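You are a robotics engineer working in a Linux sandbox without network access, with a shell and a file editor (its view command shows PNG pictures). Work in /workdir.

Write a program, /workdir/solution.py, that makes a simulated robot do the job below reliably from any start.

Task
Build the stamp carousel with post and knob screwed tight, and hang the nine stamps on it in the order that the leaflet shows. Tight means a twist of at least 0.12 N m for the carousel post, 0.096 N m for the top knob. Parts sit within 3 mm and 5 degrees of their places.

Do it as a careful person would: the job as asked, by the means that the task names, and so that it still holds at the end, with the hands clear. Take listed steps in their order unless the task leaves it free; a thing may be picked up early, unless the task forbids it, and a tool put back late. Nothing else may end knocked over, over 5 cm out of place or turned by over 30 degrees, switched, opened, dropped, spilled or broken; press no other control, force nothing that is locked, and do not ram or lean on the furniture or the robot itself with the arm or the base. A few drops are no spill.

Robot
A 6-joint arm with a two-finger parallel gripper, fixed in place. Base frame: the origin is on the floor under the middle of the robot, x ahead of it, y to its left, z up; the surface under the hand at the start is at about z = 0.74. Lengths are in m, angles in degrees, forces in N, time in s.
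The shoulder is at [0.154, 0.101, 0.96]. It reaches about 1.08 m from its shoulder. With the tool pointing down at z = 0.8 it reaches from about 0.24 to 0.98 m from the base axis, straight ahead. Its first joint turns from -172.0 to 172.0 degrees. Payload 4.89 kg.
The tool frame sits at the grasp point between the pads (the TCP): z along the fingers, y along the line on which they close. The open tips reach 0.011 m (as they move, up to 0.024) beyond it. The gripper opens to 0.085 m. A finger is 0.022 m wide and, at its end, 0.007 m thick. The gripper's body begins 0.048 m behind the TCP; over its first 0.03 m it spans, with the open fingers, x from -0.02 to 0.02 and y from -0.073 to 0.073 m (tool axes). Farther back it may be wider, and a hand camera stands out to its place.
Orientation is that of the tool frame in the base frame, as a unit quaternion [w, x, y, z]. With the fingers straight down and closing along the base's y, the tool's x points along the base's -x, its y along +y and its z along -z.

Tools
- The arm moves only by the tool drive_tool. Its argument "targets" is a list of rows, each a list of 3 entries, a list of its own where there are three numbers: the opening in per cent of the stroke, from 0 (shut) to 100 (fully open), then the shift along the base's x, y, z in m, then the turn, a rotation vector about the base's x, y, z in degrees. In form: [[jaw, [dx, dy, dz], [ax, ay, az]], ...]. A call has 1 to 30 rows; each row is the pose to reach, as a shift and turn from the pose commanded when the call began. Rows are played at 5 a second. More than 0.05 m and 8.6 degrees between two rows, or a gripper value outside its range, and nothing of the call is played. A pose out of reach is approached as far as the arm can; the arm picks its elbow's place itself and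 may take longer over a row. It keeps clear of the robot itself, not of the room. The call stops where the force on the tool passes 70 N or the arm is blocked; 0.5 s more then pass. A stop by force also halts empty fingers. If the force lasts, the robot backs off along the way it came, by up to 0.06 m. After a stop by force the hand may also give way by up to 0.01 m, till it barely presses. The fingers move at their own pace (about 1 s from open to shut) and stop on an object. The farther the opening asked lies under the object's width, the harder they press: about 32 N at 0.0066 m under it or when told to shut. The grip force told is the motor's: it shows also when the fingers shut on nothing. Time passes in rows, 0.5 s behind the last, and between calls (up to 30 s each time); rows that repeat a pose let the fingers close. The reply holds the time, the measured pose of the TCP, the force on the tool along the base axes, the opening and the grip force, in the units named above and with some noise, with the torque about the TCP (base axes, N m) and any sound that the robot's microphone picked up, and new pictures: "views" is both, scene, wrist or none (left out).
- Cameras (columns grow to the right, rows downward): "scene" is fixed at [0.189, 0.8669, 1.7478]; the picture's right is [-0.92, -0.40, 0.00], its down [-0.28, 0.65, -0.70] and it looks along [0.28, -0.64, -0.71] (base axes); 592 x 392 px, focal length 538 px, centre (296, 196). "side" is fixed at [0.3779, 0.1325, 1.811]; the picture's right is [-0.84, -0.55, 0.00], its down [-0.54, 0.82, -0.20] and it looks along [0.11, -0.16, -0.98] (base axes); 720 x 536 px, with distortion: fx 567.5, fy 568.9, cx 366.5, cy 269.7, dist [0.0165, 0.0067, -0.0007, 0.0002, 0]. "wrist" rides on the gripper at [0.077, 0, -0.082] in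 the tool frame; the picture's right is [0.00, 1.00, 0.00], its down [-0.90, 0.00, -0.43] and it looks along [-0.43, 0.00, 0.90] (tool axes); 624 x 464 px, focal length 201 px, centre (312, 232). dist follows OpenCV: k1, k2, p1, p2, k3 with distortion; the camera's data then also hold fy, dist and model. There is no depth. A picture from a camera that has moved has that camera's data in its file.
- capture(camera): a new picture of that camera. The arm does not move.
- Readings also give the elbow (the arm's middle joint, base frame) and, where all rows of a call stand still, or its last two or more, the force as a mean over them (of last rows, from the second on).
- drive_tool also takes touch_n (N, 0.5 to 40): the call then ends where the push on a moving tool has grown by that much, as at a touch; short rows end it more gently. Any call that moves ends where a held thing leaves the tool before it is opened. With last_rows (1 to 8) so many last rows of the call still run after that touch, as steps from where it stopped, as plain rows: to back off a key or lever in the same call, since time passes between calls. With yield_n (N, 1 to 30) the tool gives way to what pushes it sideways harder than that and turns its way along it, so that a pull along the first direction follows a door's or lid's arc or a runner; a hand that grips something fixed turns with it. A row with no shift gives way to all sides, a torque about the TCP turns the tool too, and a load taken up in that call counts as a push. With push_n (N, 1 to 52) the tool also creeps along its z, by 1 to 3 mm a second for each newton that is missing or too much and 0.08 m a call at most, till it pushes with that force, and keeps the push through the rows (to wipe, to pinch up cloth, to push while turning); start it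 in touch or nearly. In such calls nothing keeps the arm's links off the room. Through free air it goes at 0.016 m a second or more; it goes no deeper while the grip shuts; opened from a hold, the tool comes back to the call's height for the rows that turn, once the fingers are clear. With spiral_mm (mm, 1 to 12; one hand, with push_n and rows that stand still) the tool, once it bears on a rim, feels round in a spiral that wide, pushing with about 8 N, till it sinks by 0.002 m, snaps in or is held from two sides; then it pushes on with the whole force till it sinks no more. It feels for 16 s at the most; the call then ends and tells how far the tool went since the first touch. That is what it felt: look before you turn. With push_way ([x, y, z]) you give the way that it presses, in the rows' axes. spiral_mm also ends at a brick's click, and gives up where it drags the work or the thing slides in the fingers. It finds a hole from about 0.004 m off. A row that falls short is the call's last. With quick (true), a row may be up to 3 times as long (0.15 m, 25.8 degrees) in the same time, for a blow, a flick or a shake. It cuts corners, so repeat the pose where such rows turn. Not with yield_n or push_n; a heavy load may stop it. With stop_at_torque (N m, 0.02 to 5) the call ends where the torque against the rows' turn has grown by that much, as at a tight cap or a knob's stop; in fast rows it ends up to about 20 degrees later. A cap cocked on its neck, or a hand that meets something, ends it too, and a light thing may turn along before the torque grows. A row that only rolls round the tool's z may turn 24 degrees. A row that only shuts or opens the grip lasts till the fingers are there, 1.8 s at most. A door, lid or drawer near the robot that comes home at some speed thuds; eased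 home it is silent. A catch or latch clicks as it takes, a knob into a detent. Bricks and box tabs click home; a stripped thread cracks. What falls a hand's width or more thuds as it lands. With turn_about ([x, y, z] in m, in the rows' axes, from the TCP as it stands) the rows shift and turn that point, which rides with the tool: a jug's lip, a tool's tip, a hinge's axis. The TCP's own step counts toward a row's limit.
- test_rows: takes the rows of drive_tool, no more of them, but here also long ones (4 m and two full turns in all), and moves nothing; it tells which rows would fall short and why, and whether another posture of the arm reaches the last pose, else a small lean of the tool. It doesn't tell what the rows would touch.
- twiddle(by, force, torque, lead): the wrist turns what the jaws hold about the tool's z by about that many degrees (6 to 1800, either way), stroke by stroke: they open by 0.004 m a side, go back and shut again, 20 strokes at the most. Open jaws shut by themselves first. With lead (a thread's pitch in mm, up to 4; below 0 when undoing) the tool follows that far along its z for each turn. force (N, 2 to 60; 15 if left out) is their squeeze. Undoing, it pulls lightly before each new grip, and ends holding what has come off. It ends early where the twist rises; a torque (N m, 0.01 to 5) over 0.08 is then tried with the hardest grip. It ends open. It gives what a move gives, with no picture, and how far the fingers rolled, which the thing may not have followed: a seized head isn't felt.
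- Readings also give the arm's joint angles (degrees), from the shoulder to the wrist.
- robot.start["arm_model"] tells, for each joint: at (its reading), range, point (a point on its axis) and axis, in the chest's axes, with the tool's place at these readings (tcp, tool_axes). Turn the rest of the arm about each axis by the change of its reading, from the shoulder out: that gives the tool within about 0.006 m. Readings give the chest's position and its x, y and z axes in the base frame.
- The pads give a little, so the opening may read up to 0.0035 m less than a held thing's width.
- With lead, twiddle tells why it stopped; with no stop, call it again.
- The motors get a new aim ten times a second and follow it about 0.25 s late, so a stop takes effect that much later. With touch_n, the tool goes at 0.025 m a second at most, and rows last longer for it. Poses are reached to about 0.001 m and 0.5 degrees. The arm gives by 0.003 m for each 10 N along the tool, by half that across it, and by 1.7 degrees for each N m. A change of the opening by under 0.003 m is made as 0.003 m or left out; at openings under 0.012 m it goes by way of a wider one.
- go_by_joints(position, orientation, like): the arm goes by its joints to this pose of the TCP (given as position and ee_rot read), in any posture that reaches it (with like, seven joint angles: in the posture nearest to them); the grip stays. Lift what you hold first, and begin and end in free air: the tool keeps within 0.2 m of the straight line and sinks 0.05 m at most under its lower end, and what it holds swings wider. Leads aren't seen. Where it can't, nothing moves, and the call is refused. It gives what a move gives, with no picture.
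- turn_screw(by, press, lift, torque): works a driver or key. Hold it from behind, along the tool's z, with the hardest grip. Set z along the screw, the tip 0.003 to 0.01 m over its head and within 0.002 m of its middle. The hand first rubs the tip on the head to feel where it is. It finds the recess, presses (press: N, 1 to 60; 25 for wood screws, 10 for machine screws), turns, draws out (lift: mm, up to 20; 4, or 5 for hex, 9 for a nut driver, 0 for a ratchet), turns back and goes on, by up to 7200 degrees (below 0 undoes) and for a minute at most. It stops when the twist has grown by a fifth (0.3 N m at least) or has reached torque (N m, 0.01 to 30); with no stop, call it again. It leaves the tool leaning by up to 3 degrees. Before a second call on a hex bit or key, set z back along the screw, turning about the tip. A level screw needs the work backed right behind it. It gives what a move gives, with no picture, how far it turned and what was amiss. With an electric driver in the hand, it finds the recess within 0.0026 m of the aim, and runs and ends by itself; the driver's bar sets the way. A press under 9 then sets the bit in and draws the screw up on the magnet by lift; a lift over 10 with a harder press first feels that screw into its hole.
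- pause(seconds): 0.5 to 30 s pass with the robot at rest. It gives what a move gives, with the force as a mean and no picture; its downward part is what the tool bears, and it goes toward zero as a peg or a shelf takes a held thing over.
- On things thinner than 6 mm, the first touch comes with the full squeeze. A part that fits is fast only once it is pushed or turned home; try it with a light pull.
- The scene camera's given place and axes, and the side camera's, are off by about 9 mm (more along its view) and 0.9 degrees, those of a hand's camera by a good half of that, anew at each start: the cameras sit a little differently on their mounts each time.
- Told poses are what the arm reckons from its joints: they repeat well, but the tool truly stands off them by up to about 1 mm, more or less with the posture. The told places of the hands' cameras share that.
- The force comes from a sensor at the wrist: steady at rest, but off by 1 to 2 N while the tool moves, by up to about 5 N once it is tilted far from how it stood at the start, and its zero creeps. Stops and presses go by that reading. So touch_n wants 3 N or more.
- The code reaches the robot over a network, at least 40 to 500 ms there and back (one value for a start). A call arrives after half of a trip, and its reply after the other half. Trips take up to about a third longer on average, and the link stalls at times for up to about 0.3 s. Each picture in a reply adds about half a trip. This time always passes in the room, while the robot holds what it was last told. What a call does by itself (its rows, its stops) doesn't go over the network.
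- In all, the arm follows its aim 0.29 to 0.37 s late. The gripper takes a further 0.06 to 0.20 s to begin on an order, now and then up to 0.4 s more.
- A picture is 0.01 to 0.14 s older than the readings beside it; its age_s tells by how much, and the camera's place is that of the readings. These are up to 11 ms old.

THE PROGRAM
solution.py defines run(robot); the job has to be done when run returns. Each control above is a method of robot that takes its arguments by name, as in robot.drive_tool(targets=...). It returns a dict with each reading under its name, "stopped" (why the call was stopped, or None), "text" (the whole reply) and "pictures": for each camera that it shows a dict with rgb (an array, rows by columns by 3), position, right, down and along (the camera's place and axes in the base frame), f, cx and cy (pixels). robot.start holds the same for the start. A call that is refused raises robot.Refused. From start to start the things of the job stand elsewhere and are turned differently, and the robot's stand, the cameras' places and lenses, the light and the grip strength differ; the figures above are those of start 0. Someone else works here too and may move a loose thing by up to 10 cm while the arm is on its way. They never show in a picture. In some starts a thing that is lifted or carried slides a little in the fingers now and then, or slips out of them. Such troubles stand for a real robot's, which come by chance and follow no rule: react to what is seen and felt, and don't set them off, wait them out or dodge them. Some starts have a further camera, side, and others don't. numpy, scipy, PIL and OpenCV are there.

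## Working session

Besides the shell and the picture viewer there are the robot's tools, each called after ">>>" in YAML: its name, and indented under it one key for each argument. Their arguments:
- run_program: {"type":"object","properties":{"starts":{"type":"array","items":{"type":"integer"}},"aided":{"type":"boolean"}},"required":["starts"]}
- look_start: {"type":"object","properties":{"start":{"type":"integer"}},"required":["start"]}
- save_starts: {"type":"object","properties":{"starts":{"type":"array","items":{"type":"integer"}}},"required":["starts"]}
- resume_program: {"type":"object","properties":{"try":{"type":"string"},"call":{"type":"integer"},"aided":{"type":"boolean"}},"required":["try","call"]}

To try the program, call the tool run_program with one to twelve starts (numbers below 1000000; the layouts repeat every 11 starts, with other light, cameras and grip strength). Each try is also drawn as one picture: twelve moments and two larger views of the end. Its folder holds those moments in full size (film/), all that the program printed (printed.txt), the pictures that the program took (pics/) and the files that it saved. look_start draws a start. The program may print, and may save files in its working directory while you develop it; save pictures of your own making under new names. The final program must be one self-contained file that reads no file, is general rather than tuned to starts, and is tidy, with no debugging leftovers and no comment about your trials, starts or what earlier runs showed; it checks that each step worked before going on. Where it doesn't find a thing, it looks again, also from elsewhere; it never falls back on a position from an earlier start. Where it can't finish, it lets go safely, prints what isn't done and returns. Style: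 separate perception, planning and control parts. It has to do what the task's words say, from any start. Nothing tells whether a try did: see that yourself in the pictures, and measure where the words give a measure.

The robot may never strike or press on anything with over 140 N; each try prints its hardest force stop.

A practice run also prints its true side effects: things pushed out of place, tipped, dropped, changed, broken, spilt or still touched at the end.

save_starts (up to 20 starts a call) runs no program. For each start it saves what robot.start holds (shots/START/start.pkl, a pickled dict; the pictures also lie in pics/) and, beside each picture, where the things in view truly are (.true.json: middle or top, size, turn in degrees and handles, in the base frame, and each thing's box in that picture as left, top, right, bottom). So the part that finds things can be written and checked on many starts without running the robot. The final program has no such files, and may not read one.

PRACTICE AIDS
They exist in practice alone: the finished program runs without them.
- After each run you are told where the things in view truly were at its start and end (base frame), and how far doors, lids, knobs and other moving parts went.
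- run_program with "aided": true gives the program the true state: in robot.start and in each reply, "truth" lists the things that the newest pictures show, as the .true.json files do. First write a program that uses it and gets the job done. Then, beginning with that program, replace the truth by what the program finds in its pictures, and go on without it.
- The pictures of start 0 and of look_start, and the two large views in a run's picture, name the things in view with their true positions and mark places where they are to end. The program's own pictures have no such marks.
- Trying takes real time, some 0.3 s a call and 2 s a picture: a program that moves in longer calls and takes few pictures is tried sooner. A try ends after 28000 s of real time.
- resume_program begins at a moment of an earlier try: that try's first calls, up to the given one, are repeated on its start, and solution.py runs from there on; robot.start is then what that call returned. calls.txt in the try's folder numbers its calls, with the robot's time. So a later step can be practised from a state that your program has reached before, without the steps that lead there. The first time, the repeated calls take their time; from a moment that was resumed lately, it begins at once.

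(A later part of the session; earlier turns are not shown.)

```bash
cd /workdir; grep -nE "RECOVER|INJECT|==|limit|took" runs/020_start47/log.txt | cut -c1-170 | head -60
```

```text
17:  51.0 c21 p10 == post
19:  86.9 c28 p11  took post [0.843, -0.162, 0.898, -150.0, 0.0]  off [-0.8, -0.1, 0.3] 0.0099 [0.3, -0.8, 0.3]
20:  91.1 c30 p11 INJECTED DROP post [0.842, -0.162, 0.983, -150.093, 0.059]
21:  91.1 c30 p11 RECOVER <run_path>.Trouble: it slipped out of the fingers ['mount_post', 'screw_on', 'slip_on', 'travel', 'move', '_play']
25: 129.1 c44 p17 == post
27: 149.1 c51 p18  took post [0.843, -0.162, 0.898, 0.0, 0.0]  off [0.3, 0.1, -0.2] 0.0096 [0.0, -1.1, 0.7]
46: 367.1 c99 p24 == large disc
48: 384.5 c106 p25  took yellow stamp [0.651, -0.114, 0.819, -120.0, 0.0]  off [0.1, 0.1, -0.6] 0.0247 [0.0, -1.2, 1.2]
54: 419.9 c120 p28  took large disc [0.79, 0.212, 0.777, -120.0, -32.0]  off [-0.5, -0.6, -0.2] 0.0289 [-3.7, -2.1, 5.6]
60: 444.3 c129 p30 == blue stamp
62: 460.3 c136 p31  took blue stamp [0.596, -0.169, 0.819, -75.0, 0.0]  off [0.0, 0.0, 0.2] 0.0247 [0.3, -0.7, 0.9]
66: 485.0 c147 p33 == green stamp
68: 501.3 c154 p34  took green stamp [0.603, 0.248, 0.819, -75.0, 0.0]  off [-0.2, -0.3, 0.3] 0.0247 [0.3, -0.7, 1.4]
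72: 526.4 c165 p36 == yellow stamp
74: 542.5 c171 p37  took yellow stamp [0.647, -0.358, 0.819, -135.0, 0.0]  off [0.3, -0.2, -0.0] 0.0247 [0.5, -1.1, 1.1]
76: 547.6 c173 p37 INJECTED DROP yellow stamp [0.701, -0.288, 0.939, -106.673, -0.024]
77: 547.6 c173 p37 RECOVER <run_path>.Trouble: it slipped out of the fingers ['hang', 'travel', 'move', '_play']
84: 586.3 c187 p43 == yellow stamp
86: 604.7 c194 p44  took yellow stamp [0.678, -0.32, 0.819, 0.0, 0.0]  off [-0.5, -0.5, 0.8] 0.0247 [-0.2, -1.2, 1.1]
90: 629.4 c205 p46 == orange stamp
92: 646.7 c212 p47  took orange stamp [0.648, 0.055, 0.819, -45.0, -0.0]  off [0.5, -0.1, 0.4] 0.0247 [0.3, -0.9, 0.7]
94: 653.5 c214 p47 INJECTED DROP orange stamp [0.715, -0.152, 0.94, -107.819, 0.143]
95: 653.5 c214 p47 RECOVER <run_path>.Trouble: it slipped out of the fingers ['hang', 'travel', 'move', '_play']
104: 710.6 c233 p55 == orange stamp
121: 828.5 c273 p71 RECOVER <run_path>.Trouble: it could not be made out for sure ['hang', 'fetch', 'approach']
129: 873.6 c288 p78 == orange stamp
150:1042.0 c345 p101 RECOVER <run_path>.Trouble: it could not be made out for sure ['hang', 'fetch', 'approach']
158:1086.3 c359 p108 == orange stamp
160:1105.1 c365 p109  took orange stamp [0.721, -0.142, 0.776, 75.011, 20.0] ROUGH off [-0.4, 0.8, -0.1] 0.0273 [-1.4, -1.6, 2.3]
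162:1113.8 c367 p109    drive_tool orange stamp [0.7433, 0.1471, 0.8565] [-1.6, -1.7, 6.1] 0.0268 stopped in row 12: the force on the tool passed its limit at  [] 
163:1113.8 c367 p109 RECOVER <run_path>.Trouble: the hand did not get to its goal: stopped in row 12: the force on the tool passed its limit at 103 N (the readings are fr
165:1116.6 c368 p109    drive_tool orange stamp [0.7419, 0.1559, 0.854] [-2.4, -1.7, 7.3] 0.0268 stopped in row 10: the force on the tool passed its limit at  [] 
167:1119.3 c369 p109    drive_tool orange stamp [0.7276, 0.1419, 0.8556] [-3.3, -1.6, 6.7] 0.0268 stopped in row 9: the force on the tool passed its limit at   [] 
180:1208.0 c397 p120 == blue stamp
184:1237.1 c405 p121  took orange stamp [0.737, 0.176, 0.807, 89.935, -62.649]  off [-0.5, 0.2, -0.2] 0.0247 [3.8, -1.3, -1.6]
240:1807.3 c594 p195 RECOVER <run_path>.Trouble: it could not be made out for sure ['hang', 'fetch', 'approach']
249:1891.4 c621 p207 == blue stamp
264:2052.4 c674 p226 RECOVER <run_path>.Trouble: the fingers met something on the way ['hang', 'fetch', 'take']
273:2135.3 c701 p238 == blue stamp
309:2447.8 c806 p280 RECOVER <run_path>.Trouble: it could not be made out for sure ['hang', 'fetch', 'approach']
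315:2492.6 c821 p287 == blue stamp
317:2509.7 c828 p288  took blue stamp [0.738, 0.024, 0.866, -29.058, -12.915]  off [0.2, 0.5, 0.2] 0.0247 [-1.2, -0.9, -0.9]
319:2518.8 c831 p289 RECOVER <run_path>.Trouble: it has shifted too far in the fingers ['hang']
333:2623.3 c865 p303 == blue stamp
336:2643.5 c871 p304  took blue stamp [0.634, 0.229, 0.819, 120.0, -0.0]  off [-0.0, -0.0, -0.1] 0.0247 [-1.0, -0.7, 0.0]
343:2700.8 c894 p310 RECOVER <run_path>.Trouble: it is not seen in its place ['hang', 'leave_at']
349:2736.5 c907 p316 == green stamp
351:2762.2 c915 p317  took green stamp [0.837, -0.114, 0.773, 146.432, -15.0]  off [-0.2, -0.2, 0.6] 0.0247 [0.5, -1.0, 0.4]
356:2799.4 c929 p319  took green stamp [0.668, -0.13, 0.772, -60.299, -37.144]  off [-0.5, 0.4, -0.2] 0.0244 [-3.2, -0.6, -0.5]
362:2834.9 c944 p322  took green stamp [0.648, -0.103, 0.819, -30.0, 0.0]  off [-0.8, -0.6, -0.0] 0.0244 [-0.7, -0.5, 0.1]
367:2862.7 c956 p324 == yellow stamp
369:2885.4 c964 p325  took yellow stamp [0.727, -0.027, 0.856, -162.868, -19.24]  off [0.1, 1.0, 0.8] 0.0247 [-0.9, 0.1, 2.3]
372:2891.8 c966 p326 RECOVER <run_path>.Trouble: it does not lie in the fingers as it should ['hang', 'fetch', 'set_down', 'check_grip']
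381:2948.7 c985 p334 == green stamp
383:2972.3 c992 p335  took green stamp [0.785, 0.043, 0.857, 0.0, -18.385]  off [0.1, 0.4, 0.3] 0.0247 [-1.1, 0.0, -1.3]
385:2977.1 c993 p335 RECOVER <run_path>.Trouble: the hand did not get to its goal: ['hang', 'fetch', 'set_down', 'travel', 'move']
387:2980.2 c994 p335    drive_tool green stamp [0.7923, -0.1193, 0.864] [-1.6, 3.8, 4.7] 0.0221 stopped in row 12: the force on the tool passed its limit at  [] 
390:2986.3 c996 p335    drive_tool green stamp [0.7924, -0.1195, 0.8642] [-2.6, 4.8, 5.0] 0.0221 stopped in row 11: the force on the tool passed its limit at  [] 
395:3029.6 c1011 p341 == green stamp
397:3052.3 c1018 p342  took green stamp [0.852, -0.152, 0.773, -3.62, 15.0]  off [1.0, -1.1, 0.1] 0.0247 [1.6, -2.0, 0.8]
```

```bash
cd /workdir && ls && wc -l src/*.py && ls runs | tail -30
```

```text
__pycache__
dev
pics
runs
shots
solution.py
src
start0
viz
  266 src/a_model.py
  233 src/b_view.py
  492 src/c_find.py
  346 src/d_plan.py
  120 src/e_control.py
  580 src/f_job.py
 2037 total
014_start31
015_start22
015_start25
015_start26
015_start27
015_start28
015_start29
015_start30
015_start31
015_start32
016_start31
017_start31
018_start27
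019_start33
019_start34
019_start35
019_start36
019_start37
019_start38
019_start39
019_start40
019_start41
019_start42
019_start43
020_start44
020_start45
020_start46
020_start47
020_start48
020_start52
```

```bash
cd /workdir && cat src/a_model.py src/b_view.py
```

```text
"""Builds the stamp carousel and hangs the nine stamps on it, guided by the wrist camera.

The file has five parts: the model of parts and hand, perception, planning, control and the job.
Lengths are in metres (drawings in millimetres), angles in degrees. A frame is a 4 x 4 matrix.
A hand pose is (x, y, z, yaw, pitch) of the TCP; at yaw 0 and pitch 0 the fingers point down and
the camera is on the robot's side, and a positive pitch lowers the camera's side.
"""
import contextlib
import functools
import itertools
from dataclasses import dataclass, replace

import cv2
import numpy as np
from scipy import ndimage
from scipy.spatial import cKDTree
from scipy.spatial.transform import Rotation

# ======================================================================================
# Model: frames, parts and the hand
# ======================================================================================

MM = 1e-3
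UP = np.array([0.0, 0.0, 1.0])
TABLE_HEIGHT = 0.74
BOARD_THICKNESS = 6 * MM
STROKE = 85 * MM


class Trouble(Exception):
    """A step did not work out."""


def length(vectors):
    return np.linalg.norm(vectors, axis=-1)


def unit(vectors):
    return vectors / np.maximum(length(vectors), 1e-12)[..., None]


def wrap(angle, period=360.0):
    return (angle + period / 2) % period - period / 2


def heading(angle):
    angle = np.radians(angle)
    return np.stack([np.cos(angle), np.sin(angle), np.zeros_like(angle)], -1)


def bearing(vector):
    return np.degrees(np.arctan2(vector[..., 1], vector[..., 0]))


def frame(origin, yaw=0.0, lean=0.0, spin=0.0):
    """Frames whose z leans from the vertical towards `yaw`, then spun about that z."""
    origin = np.asarray(origin, float)
    shape = np.broadcast_shapes(origin.shape[:-1], np.shape(yaw), np.shape(lean), np.shape(spin))
    angles = np.stack([np.broadcast_to(a, shape) for a in (yaw, lean, spin)], -1).reshape(-1, 3)
    result = np.zeros(shape + (4, 4))
    result[..., :3, :3] = Rotation.from_euler("ZYZ", angles, degrees=True).as_matrix().reshape(shape + (3, 3))
    result[..., :3, 3] = origin
    result[..., 3, 3] = 1.0
    return result


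def rigid(shift, rotation_vector):
    result = np.eye(4)
    result[:3, :3] = Rotation.from_rotvec(rotation_vector, degrees=True).as_matrix()
    result[:3, 3] = shift
    return result


def about(point, angle):
    """The motion that turns things about the vertical through a point."""
    return frame(point, angle) @ frame(-point)


def hand_frame(hand):
    hand = np.asarray(hand, float)
    return frame(hand[..., :3], hand[..., 3], 180.0 - hand[..., 4])


def apply(frames, points):
    return points @ np.swapaxes(frames[..., :3, :3], -1, -2) + frames[..., None, :3, 3]


def invert(one_frame):
    return np.linalg.inv(one_frame)


def lean_of(one_frame):
    return np.degrees(np.arccos(np.clip(one_frame[2, 2], -1, 1)))


def is_lying(pose):
    return 30 < lean_of(pose) < 150


def ring(radius, height, count=36):
    return radius * heading(np.arange(count) * 360.0 / count) + height * UP


class Shape:
    """A turned part, drawn as (radius, height) from its bottom to its top.

    grips: (height on the axis, how far the finger tips may pass it, width there).
    rests: the leans at which it can rest on a table. painted: the heights that bear its colour.
    seams: (radius, height, up to what distance it shows) of the edges within the silhouette.
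    """

    def __init__(self, profile, grips=(), rests=(0,), painted=(0, 999), seams=()):
        self.profile = np.array(profile, float) * MM
        self.grips = np.array(grips, float) * MM
        self.rests = rests
        self.painted, self.seams = np.array(painted) * MM, np.array(seams) * MM
        self.radius, self.height = self.profile.max(0)
        self.ends = np.outer([0, self.height], UP)
        self.rings = np.array([ring(r, z) for r, z in self.profile])
        self.sections = [i for i in range(len(self.profile) - 1) if self.profile[i + 1, 1] > self.profile[i, 1]]
        self.skin = self._skin()

    def radius_at(self, height):
        return np.interp(height, self.profile[:, 1], self.profile[:, 0], left=0, right=0)

    def rest_height(self, lean):
        """Height of the part's bottom centre above the surface on which it rests."""
        lean = np.radians(lean)
        return np.max(self.profile[:, 0] * np.sin(lean) - self.profile[:, 1] * np.cos(lean))

    def distance(self, points):
        """Distance from the part of points given in its own frame."""
        radial, height = length(points[..., :2]), points[..., 2]
        nearest = np.full(radial.shape, np.inf)
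        for i in self.sections:
            (r0, z0), (r1, z1) = self.profile[i:i + 2]
            out, over = radial - max(r0, r1), np.maximum(z0 - height, height - z1)
            gap = np.hypot(np.maximum(out, 0), np.maximum(over, 0)) + np.minimum(np.maximum(out, over), 0)
            nearest = np.minimum(nearest, gap)
        return nearest

    def outline(self, eye):
        """Points of the silhouette seen from `eye`, and the directions that lead out of it."""
        corners = np.vstack([[0, 0], self.profile, [0, self.height]])
        runs = np.diff(corners, axis=0)
        normals = unit(runs[:, ::-1] * [1, -1])
        offsets = (normals * corners[:-1]).sum(1) - normals[:, 1] * eye[2]
        points, outward = [], []
        for start, run, normal, offset in zip(corners, runs, normals, offsets):
            reach = normal[0] * length(eye[:2])
            if reach > abs(offset):
                count = max(1, int(length(run) / (2.5 * MM)))
                stations = start + run * ((np.arange(count) + 0.5) / count)[:, None]
                for side in (-1, 1):
                    way = heading(bearing(eye) + side * np.degrees(np.arccos(offset / reach)))
                    points.append(stations[:, :1] * way + stations[:, 1:] * UP)
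                    outward.append(np.tile(normal[0] * way + normal[1] * UP, (count, 1)))
        for i, (radius, height) in enumerate(self.profile):
            if runs[i, 0] * runs[i + 1, 1] > runs[i, 1] * runs[i + 1, 0] + 1e-12:
                ways = ring(1.0, 0.0, int(np.clip(radius / (0.35 * MM), 16, 150)))
                facing = normals[i:i + 2, :1] * (ways @ eye) > offsets[i:i + 2, None]
                ways = ways[facing[0] != facing[1]]
                rim = radius * ways + height * UP
                across = unit(np.cross(np.cross(UP, ways), rim - eye))
                middle = normals[i] + normals[i + 1]
                points.append(rim)
                outward.append(across * np.sign((across * (middle[0] * ways + middle[1] * UP)).sum(1))[:, None])
        return np.vstack(points), np.vstack(outward)

    def inner_edges(self, eye):
        """Points of the seams that are seen from `eye`, and the directions across them."""
        rim = np.reshape([ring(r, z) for r, z, distance in self.seams if length(eye - z * UP) < distance], (-1, 3))
        rays = rim[:, None] + np.arange(2, 120, 2)[:, None] * MM * unit(eye - rim)[:, None]
        rim = rim[np.all(length(rays[..., :2]) > self.radius_at(rays[..., 2]), 1)]
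        return rim, unit(np.cross(np.cross(UP, rim), rim - eye))

    def _skin(self):
        corners = np.vstack([[0, 0], self.profile, [0, self.height]])
        rings = []
        for start, end in zip(corners, corners[1:]):
            for radius, height in np.linspace(start, end, 1 + int(length(end - start) / (18 * MM)), endpoint=False):
                rings.append(ring(radius, height, 1 + int(radius / (2 * MM))))
        return np.vstack(rings)


class Disc(Shape):
    """A plate with a hub and keyholes round its rim; the first keyhole lies along its x."""

    PLATE = 3 * MM

    def __init__(self, radius, slots):
        super().__init__([(radius, 0), (radius, 3), (13.5, 3), (13.5, 20)], grips=[(19, 14.5, 27)])
        self.slots = slots
        self.slot_pitch = 360.0 / slots
        self.slot_radius = self.radius - 15 * MM
        mouth = np.degrees(11 * MM / self.radius)
        rim = heading(np.linspace(mouth, self.slot_pitch - mouth, 20))
        hole = heading(np.linspace(60, 300, 13))
        sides = np.array([(along, side * 5.4, 0) for along in (7, 9, 11) for side in (-1, 1)]) * MM
        points = np.vstack([self.radius * rim, np.vstack([7.5 * MM * hole, sides]) + [self.slot_radius, 0, 0]])
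        outward = np.vstack([rim, -hole, -unit(sides * [0, 1, 0])])
        turns = frame(np.zeros(3), np.arange(slots) * self.slot_pitch)
        self.edges = apply(turns, points).reshape(-1, 3) + self.PLATE * UP, apply(turns, outward).reshape(-1, 3)

    def outline(self, eye):
        """The edges of the plate's upper face, which stand out more than its silhouette."""
        points, outward = self.edges
        across = unit(np.cross(np.cross(UP, outward), points - eye))
        return points, across * np.sign((across * outward).sum(1))[:, None]


class Edge:
    """A straight edge of the board along its frame's y, with the board on the side of -x."""

    sections = ()
    height = 0.0

    def __init__(self, half_length):
        self.points = np.outer(np.arange(0.02 - half_length, half_length - 0.02, 5 * MM), [0, 1, 0])

    def outline(self, eye):
        points = self.points if eye[0] < 0 else self.points[:0]
        return points, np.tile(unit(np.array([eye[2], 0, -eye[0]])), (len(points), 1))


FOOT = Shape([(60, 0), (60, 11), (50, 14), (40, 17), (30, 20), (4, 22), (4, 30)])
PEG = Shape([(4, 0), (4, 10)])
POST = Shape([(11, 0), (11, 60), (5, 60), (5, 170), (3, 170), (3, 178)],
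             grips=[(151, 23, 10), (48, 9, 22)], rests=(0, 90), seams=[(11, 60, 300)])
LARGE_DISC = Disc(85, 5)
SMALL_DISC = Disc(61, 4)
SPACER = Shape([(11.5, 0), (11.5, 70)], grips=[(54, 11.5, 24)], rests=(0, 90))
KNOB = Shape([(9, 0), (9, 9), (15, 13), (15, 22), (11.5, 26)], grips=[(17.5, 9, 30)], rests=(0, 66, 180),
             seams=[(11.5, 26, 140)])
STAMP = Shape([(13, 0), (14, 2.5), (14, 14), (12, 14), (4.5, 23), (4.5, 44), (12.5, 53), (12.5, 64), (8, 69)],
              grips=[(58.5, 9, 25)], rests=(0, 91.5, 180), painted=(14, 69), 
              seams=[(12, 14, 175), (12.5, 64, 140), (8, 69, 140)])


@dataclass(eq=False)
class Part:
    name: str
    shape: Shape
    colour: str
    pose: np.ndarray = None
    loose: bool = True

    @property
    def middle(self):
        return self.pose[:3, 3] + self.pose[:3, 2] * self.shape.height / 2


def finger_tip(opening):
    """How far the finger tips reach beyond the TCP."""
    return np.sqrt(57 ** 2 - (opening / MM / 2 - 5.3) ** 2) * MM - 33 * MM


def hand_blocks(opening):
    """Fingers and palm as blocks in the tool frame: 2 x 2 x 2 corners each."""
    tip, half = finger_tip(opening) / MM, opening / MM / 2
    levels = [(tip, half, half + 8, 11), (tip - 36, half, half + 14, 11), (tip - 38, half, half + 24, 19),
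              (-50, 0.6 * half, half + 36, 20), (-72, 0, 62 + half / 4, 20), (-100, 0, 45, 20)]
    blocks = [[[[(x, side * y, z) for x in (-wide, wide)] for y in (inner, outer)] for z, inner, outer, wide in pair]
              for side in (-1, 1) for pair in zip(levels, levels[1:])]
    blocks.append([[[(x, y, z) for x in (-wide, wide)] for y in (-30, 30)] for z, wide in ((-48, 20), (-85, 36))])
    return np.array(blocks, float) * MM


# ======================================================================================
# Perception
# ======================================================================================

OUT_OF_SIGHT = 9.0
CLEAR_EDGE = 12.0
BOARD_COLOUR = (62, 96, 82)
# Name: tints in the light that gives BOARD_COLOUR, darkest and brightest shade, gloss.
COLOURS = {
    "board": ([BOARD_COLOUR], 0.5, 1.4, 0),
    "wood": ([(154, 133, 106), (135, 103, 66)], 0.45, 1.4, 0),
    "black": ([(50, 52, 55), (14, 24, 20)], 0.05, 1.6, 0),
    "white": ([(173, 172, 174), (160, 172, 190)], 0.55, 2.4, 0),
    "red": ([(150, 38, 36)], 0.35, 1.4, 40),
    "orange": ([(171, 90, 24)], 0.45, 1.4, 30),
    "yellow": ([(176, 148, 26)], 0.45, 1.4, 30),
    "green": ([(40, 107, 54)], 0.4, 1.4, 24),
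    "teal": ([(26, 113, 116)], 0.4, 1.4, 30),
    "blue": ([(38, 76, 148)], 0.35, 1.4, 40),
    "purple": ([(91, 54, 130)], 0.35, 1.4, 36),
    "pink": ([(165, 98, 128)], 0.45, 1.4, 24),
}


class Palette:
    """Names each pixel's colour, with the work board as the reference for light and cast."""

    STEP = 4

    def __init__(self, board_colour):
        self.board_colour = board_colour
        gain = board_colour / BOARD_COLOUR
        swatches, labels = [], []
        for label, (name, (tints, darkest, brightest, gloss)) in enumerate(COLOURS.items()):
            for tint, shade, shine in itertools.product(
                    tints, np.geomspace(darkest, brightest, 40), np.linspace(0, gloss, 1 + gloss // 10)):
                swatch = np.minimum((np.array(tint) * shade + shine) * gain, 255)
                if name == "white" or swatch.min() < 222:
                    swatches.append(swatch)
                    labels.append(label)
        levels = np.sqrt(np.arange(self.STEP / 2, 256, self.STEP))
        cube = np.stack(np.meshgrid(levels, levels, levels, indexing="ij"), -1)
        _, nearest = cKDTree(np.sqrt(swatches)).query(cube, distance_upper_bound=1.5)
        self.table = np.array(labels + [len(COLOURS)], np.uint8)[nearest]

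    def labels(self, image):
        cells = np.clip(image, 0, 255).astype(int) // self.STEP
        return self.table[cells[..., 0], cells[..., 1], cells[..., 2]]


@dataclass
class Sight:
    """What has been learnt about the camera: how it sits on its mount, and its colours."""
    mount: np.ndarray
    palette: Palette = None


class View:
    """A wrist picture with the frame of the camera that took it."""

    def __init__(self, reply, sight):
        picture = reply["pictures"]["wrist"]
        self.sight = sight
        self.focal = np.array([picture["f"], picture.get("fy") or picture["f"]])
        self.centre = np.array([picture["cx"], picture["cy"]]) - 0.5
        rgb = np.ascontiguousarray(picture["rgb"])
        if picture.get("dist") is not None:
            lens = np.array([[self.focal[0], 0, self.centre[0]], [0, self.focal[1], self.centre[1]], [0, 0, 1]])
            rgb = cv2.undistort(rgb, lens, np.array(picture["dist"], float))
        self.image = cv2.GaussianBlur(rgb.astype(np.float32), (0, 0), 0.7)
        self.told = np.eye(4)
        axes = np.stack([picture["right"], picture["down"], picture["along"]], 1)
        self.told[:3, :3] = Rotation.from_matrix(axes).as_matrix()
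        self.told[:3, 3] = picture["position"]
        self.tool = tool_frame(reply)
        self.opening = float(np.clip(reply["width"], 0, STROKE))
        self._shares = {}

    @property
    def camera(self):
        return self.told @ self.sight.mount

    @property
    def eye(self):
        return self.camera[:3, 3]

    def slopes(self):
        """For each pixel, the products of the colour's changes along columns and rows."""
        rows, columns = np.gradient(self.image, axis=(0, 1))
        return np.stack([(a * b).sum(2) for a, b in ((columns, columns), (columns, rows), (rows, rows))], -1)

    def pixels(self, points):
        """Pixels of points given in the camera's frame."""
        return self.centre + self.focal * points[..., :2] / np.maximum(points[..., 2:], 0.01)

    def project(self, points):
        camera = self.camera
        return self.pixels((points - camera[:3, 3]) @ camera[:3, :3])

    def share(self, colour):
        """For each pixel, how surely it has that colour. A mirror shows as unlike its surroundings."""
        if colour not in self._shares:
            if colour == "mirror":
                grey, window = self.image.mean(2), np.ones((21, 21), np.uint8)
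                dip, bump = (cv2.morphologyEx(grey, kind, window) for kind in (cv2.MORPH_BLACKHAT, cv2.MORPH_TOPHAT))
                share = np.clip(np.maximum(dip, bump) / grey.clip(20) * 6 - 0.4, 0, 1)
            else:
                share = self.sight.palette.labels(self.image) == list(COLOURS).index(colour)
            self._shares[colour] = cv2.GaussianBlur(share.astype(np.float32), (0, 0), 1.0)
        return self._shares[colour]

    def blank(self):
        return np.zeros(self.image.shape[:2], np.float32)

    def paint(self, canvas, points, value):
        hull = cv2.convexHull(np.round(self.project(points.reshape(-1, 3)) * 16).astype(np.int32))
        cv2.fillConvexPoly(canvas, hull, float(value), shift=4)

    def silhouette(self, shape, pose):
        canvas = self.blank()
        for i in shape.sections:
            self.paint(canvas, apply(pose, shape.rings[i:i + 2]), 1)
        return canvas

    def cover(self, parts=()):
        """For each pixel, the height below which the hand or one of the parts hides things."""
        canvas = self.blank()
        pieces = [apply(part.pose, part.shape.rings[i:i + 2]) for part in parts for i in part.shape.sections]
        camera = self.camera
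        for piece in sorted(pieces, key=lambda points: points[..., 2].max()):
            if ((piece - camera[:3, 3]) @ camera[:3, 2]).min() > 0.01:
                self.paint(canvas, piece, piece[..., 2].max())
        for block in hand_blocks(self.opening):
            self.paint(canvas, apply(self.tool, block), OUT_OF_SIGHT)
        canvas[[0, 1, -2, -1]] = canvas[:, [0, 1, -2, -1]] = OUT_OF_SIGHT
        return cv2.dilate(canvas, np.ones((3, 3)))

    def steps(self, pixels, normals, reach):
        """Offsets along each normal, and how sharply the colour changes at each."""
        offsets = np.arange(-reach - 1.0, reach + 1.1, 0.5)
        line = (pixels[:, None] + offsets[:, None] * normals[:, None]).astype(np.float32)
        colours = cv2.remap(self.image, line[..., 0], line[..., 1], cv2.INTER_CUBIC)
        return offsets[1:-1], length(colours[:, 2:] - colours[:, :-2])

    def nearest_edges(self, pixels, normals, reach):
        """Offset of the clearest edge near each pixel along its normal, and the edge's strength."""
        offsets, steps = self.steps(pixels, normals, reach)
        left, here, right = steps[:, :-2], steps[:, 1:-1], steps[:, 2:]
        offsets = offsets[1:-1]
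        peaks = np.where((here >= left) & (here > right), here, 0)
        pick = np.arange(len(pixels)), np.argmax(np.minimum(peaks, 30) / (1 + (offsets / reach) ** 2), 1)
        bend = np.minimum(left[pick] - 2 * here[pick] + right[pick], -1e-6)
        return offsets[pick[1]] + 0.25 * np.clip((left[pick] - right[pick]) / bend, -2, 2), peaks[pick]


def tool_frame(reply):
    w, x, y, z = reply["ee_rot"]
    return rigid(reply["position"], Rotation.from_quat([x, y, z, w]).as_rotvec(degrees=True))


def sample(image, pixels):
    columns = np.clip(np.round(pixels[..., 0]), 0, image.shape[1] - 1).astype(int)
    rows = np.clip(np.round(pixels[..., 1]), 0, image.shape[0] - 1).astype(int)
    return image[rows, columns]


def visible_outline(view, shape, pose, cover):
    """The shape's unhidden edge points in its own frame, their pixels and their normals."""
    eye = apply(invert(pose), view.eye[None])[0]
    points, outward = shape.outline(eye)
    if type(shape) is Shape:
        pixels, normals = edge_pixels(view, pose, points, outward)
        outer = sample(view.silhouette(shape, pose), pixels + 2 * normals) == 0
        points, outward = (np.vstack([a[outer], b]) for a, b in zip((points, outward), shape.inner_edges(eye)))
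    pixels, normals = edge_pixels(view, pose, points, outward)
    hidden_below = np.maximum(sample(cover, pixels - 1.5 * normals), sample(cover, pixels + 1.5 * normals))
    free = hidden_below < apply(pose, points)[:, 2] + 4 * MM
    return points[free], pixels[free], normals[free]


def edge_pixels(view, pose, points, outward):
    """Pixels of edge points and the edges' normals in the picture."""
    seen = invert(view.camera) @ pose
    points, outward = apply(seen, points), outward @ seen[:3, :3].T
    return view.pixels(points), unit(outward[:, :2])


def edge_match(view, cover, shape, poses):
    """For poses that differ little, how well the outline lies on edges, the picture's level ones above all."""
    points, _, normals = visible_outline(view, shape, poses[len(poses) // 2], cover)
    across = normals[:, [0, 0, 1]] * normals[:, [0, 1, 1]] * [1, 2, 1]
    steps = np.sqrt(np.abs((sample(view.slopes, view.project(apply(poses, points))) * across).sum(-1)))
    weights = 0.2 + normals[:, 1] ** 2
    return 2 * (steps / (steps + CLEAR_EDGE)) @ weights / (weights.sum() + 3)


def fit_edges(arrange, start, spread, reaches):
    """Adjusts parameters until the outlines that they give lie on the pictures' edges.

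    arrange(parameters) lists (view, cover, shape, pose). Returns the parameters and the share
    of the outlines that found an edge.
    """
    start, spread = np.array(start, float), np.array(spread, float)
    scaled, support = np.zeros(len(start)), 0.0
    for reach in reaches:
        matches = []
        for view, cover, shape, pose in arrange(start + scaled * spread):
            points, pixels, normals = visible_outline(view, shape, pose, cover)
            offsets, strengths = view.nearest_edges(pixels, normals, reach) if len(points) else np.zeros((2, 0))
            weights = np.clip(strengths / CLEAR_EDGE - 0.3, 0, 1)
            matches.append((points, pixels + offsets[:, None] * normals, normals, weights))

        def misses(trial):
            return np.concatenate([
                ((view.project(apply(pose, points)) - found) * normals).sum(1)
                for (view, _, _, pose), (points, found, normals, _) in zip(arrange(start + trial * spread), matches)])

        weights = np.concatenate([match[3] for match in matches])
        if weights.sum() < 8:
            return start, 0.0
        miss = misses(scaled)
        slopes = np.stack([(misses(scaled + 0.01 * step) - miss) / 0.01 for step in np.eye(len(start))], 1)
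        change = np.zeros(len(start))
        for _ in range(8):
            trust = weights / (1 + ((miss + slopes @ change) / (0.25 * reach)) ** 2)
            normal_matrix = slopes.T @ (trust[:, None] * slopes) + np.eye(len(start))
            change = -np.linalg.solve(normal_matrix, slopes.T @ (trust * miss) + scaled)
        scaled = scaled + change
        support = np.mean(weights * (np.abs(miss + slopes @ change) < 1.0))
    return start + scaled * spread, support
```

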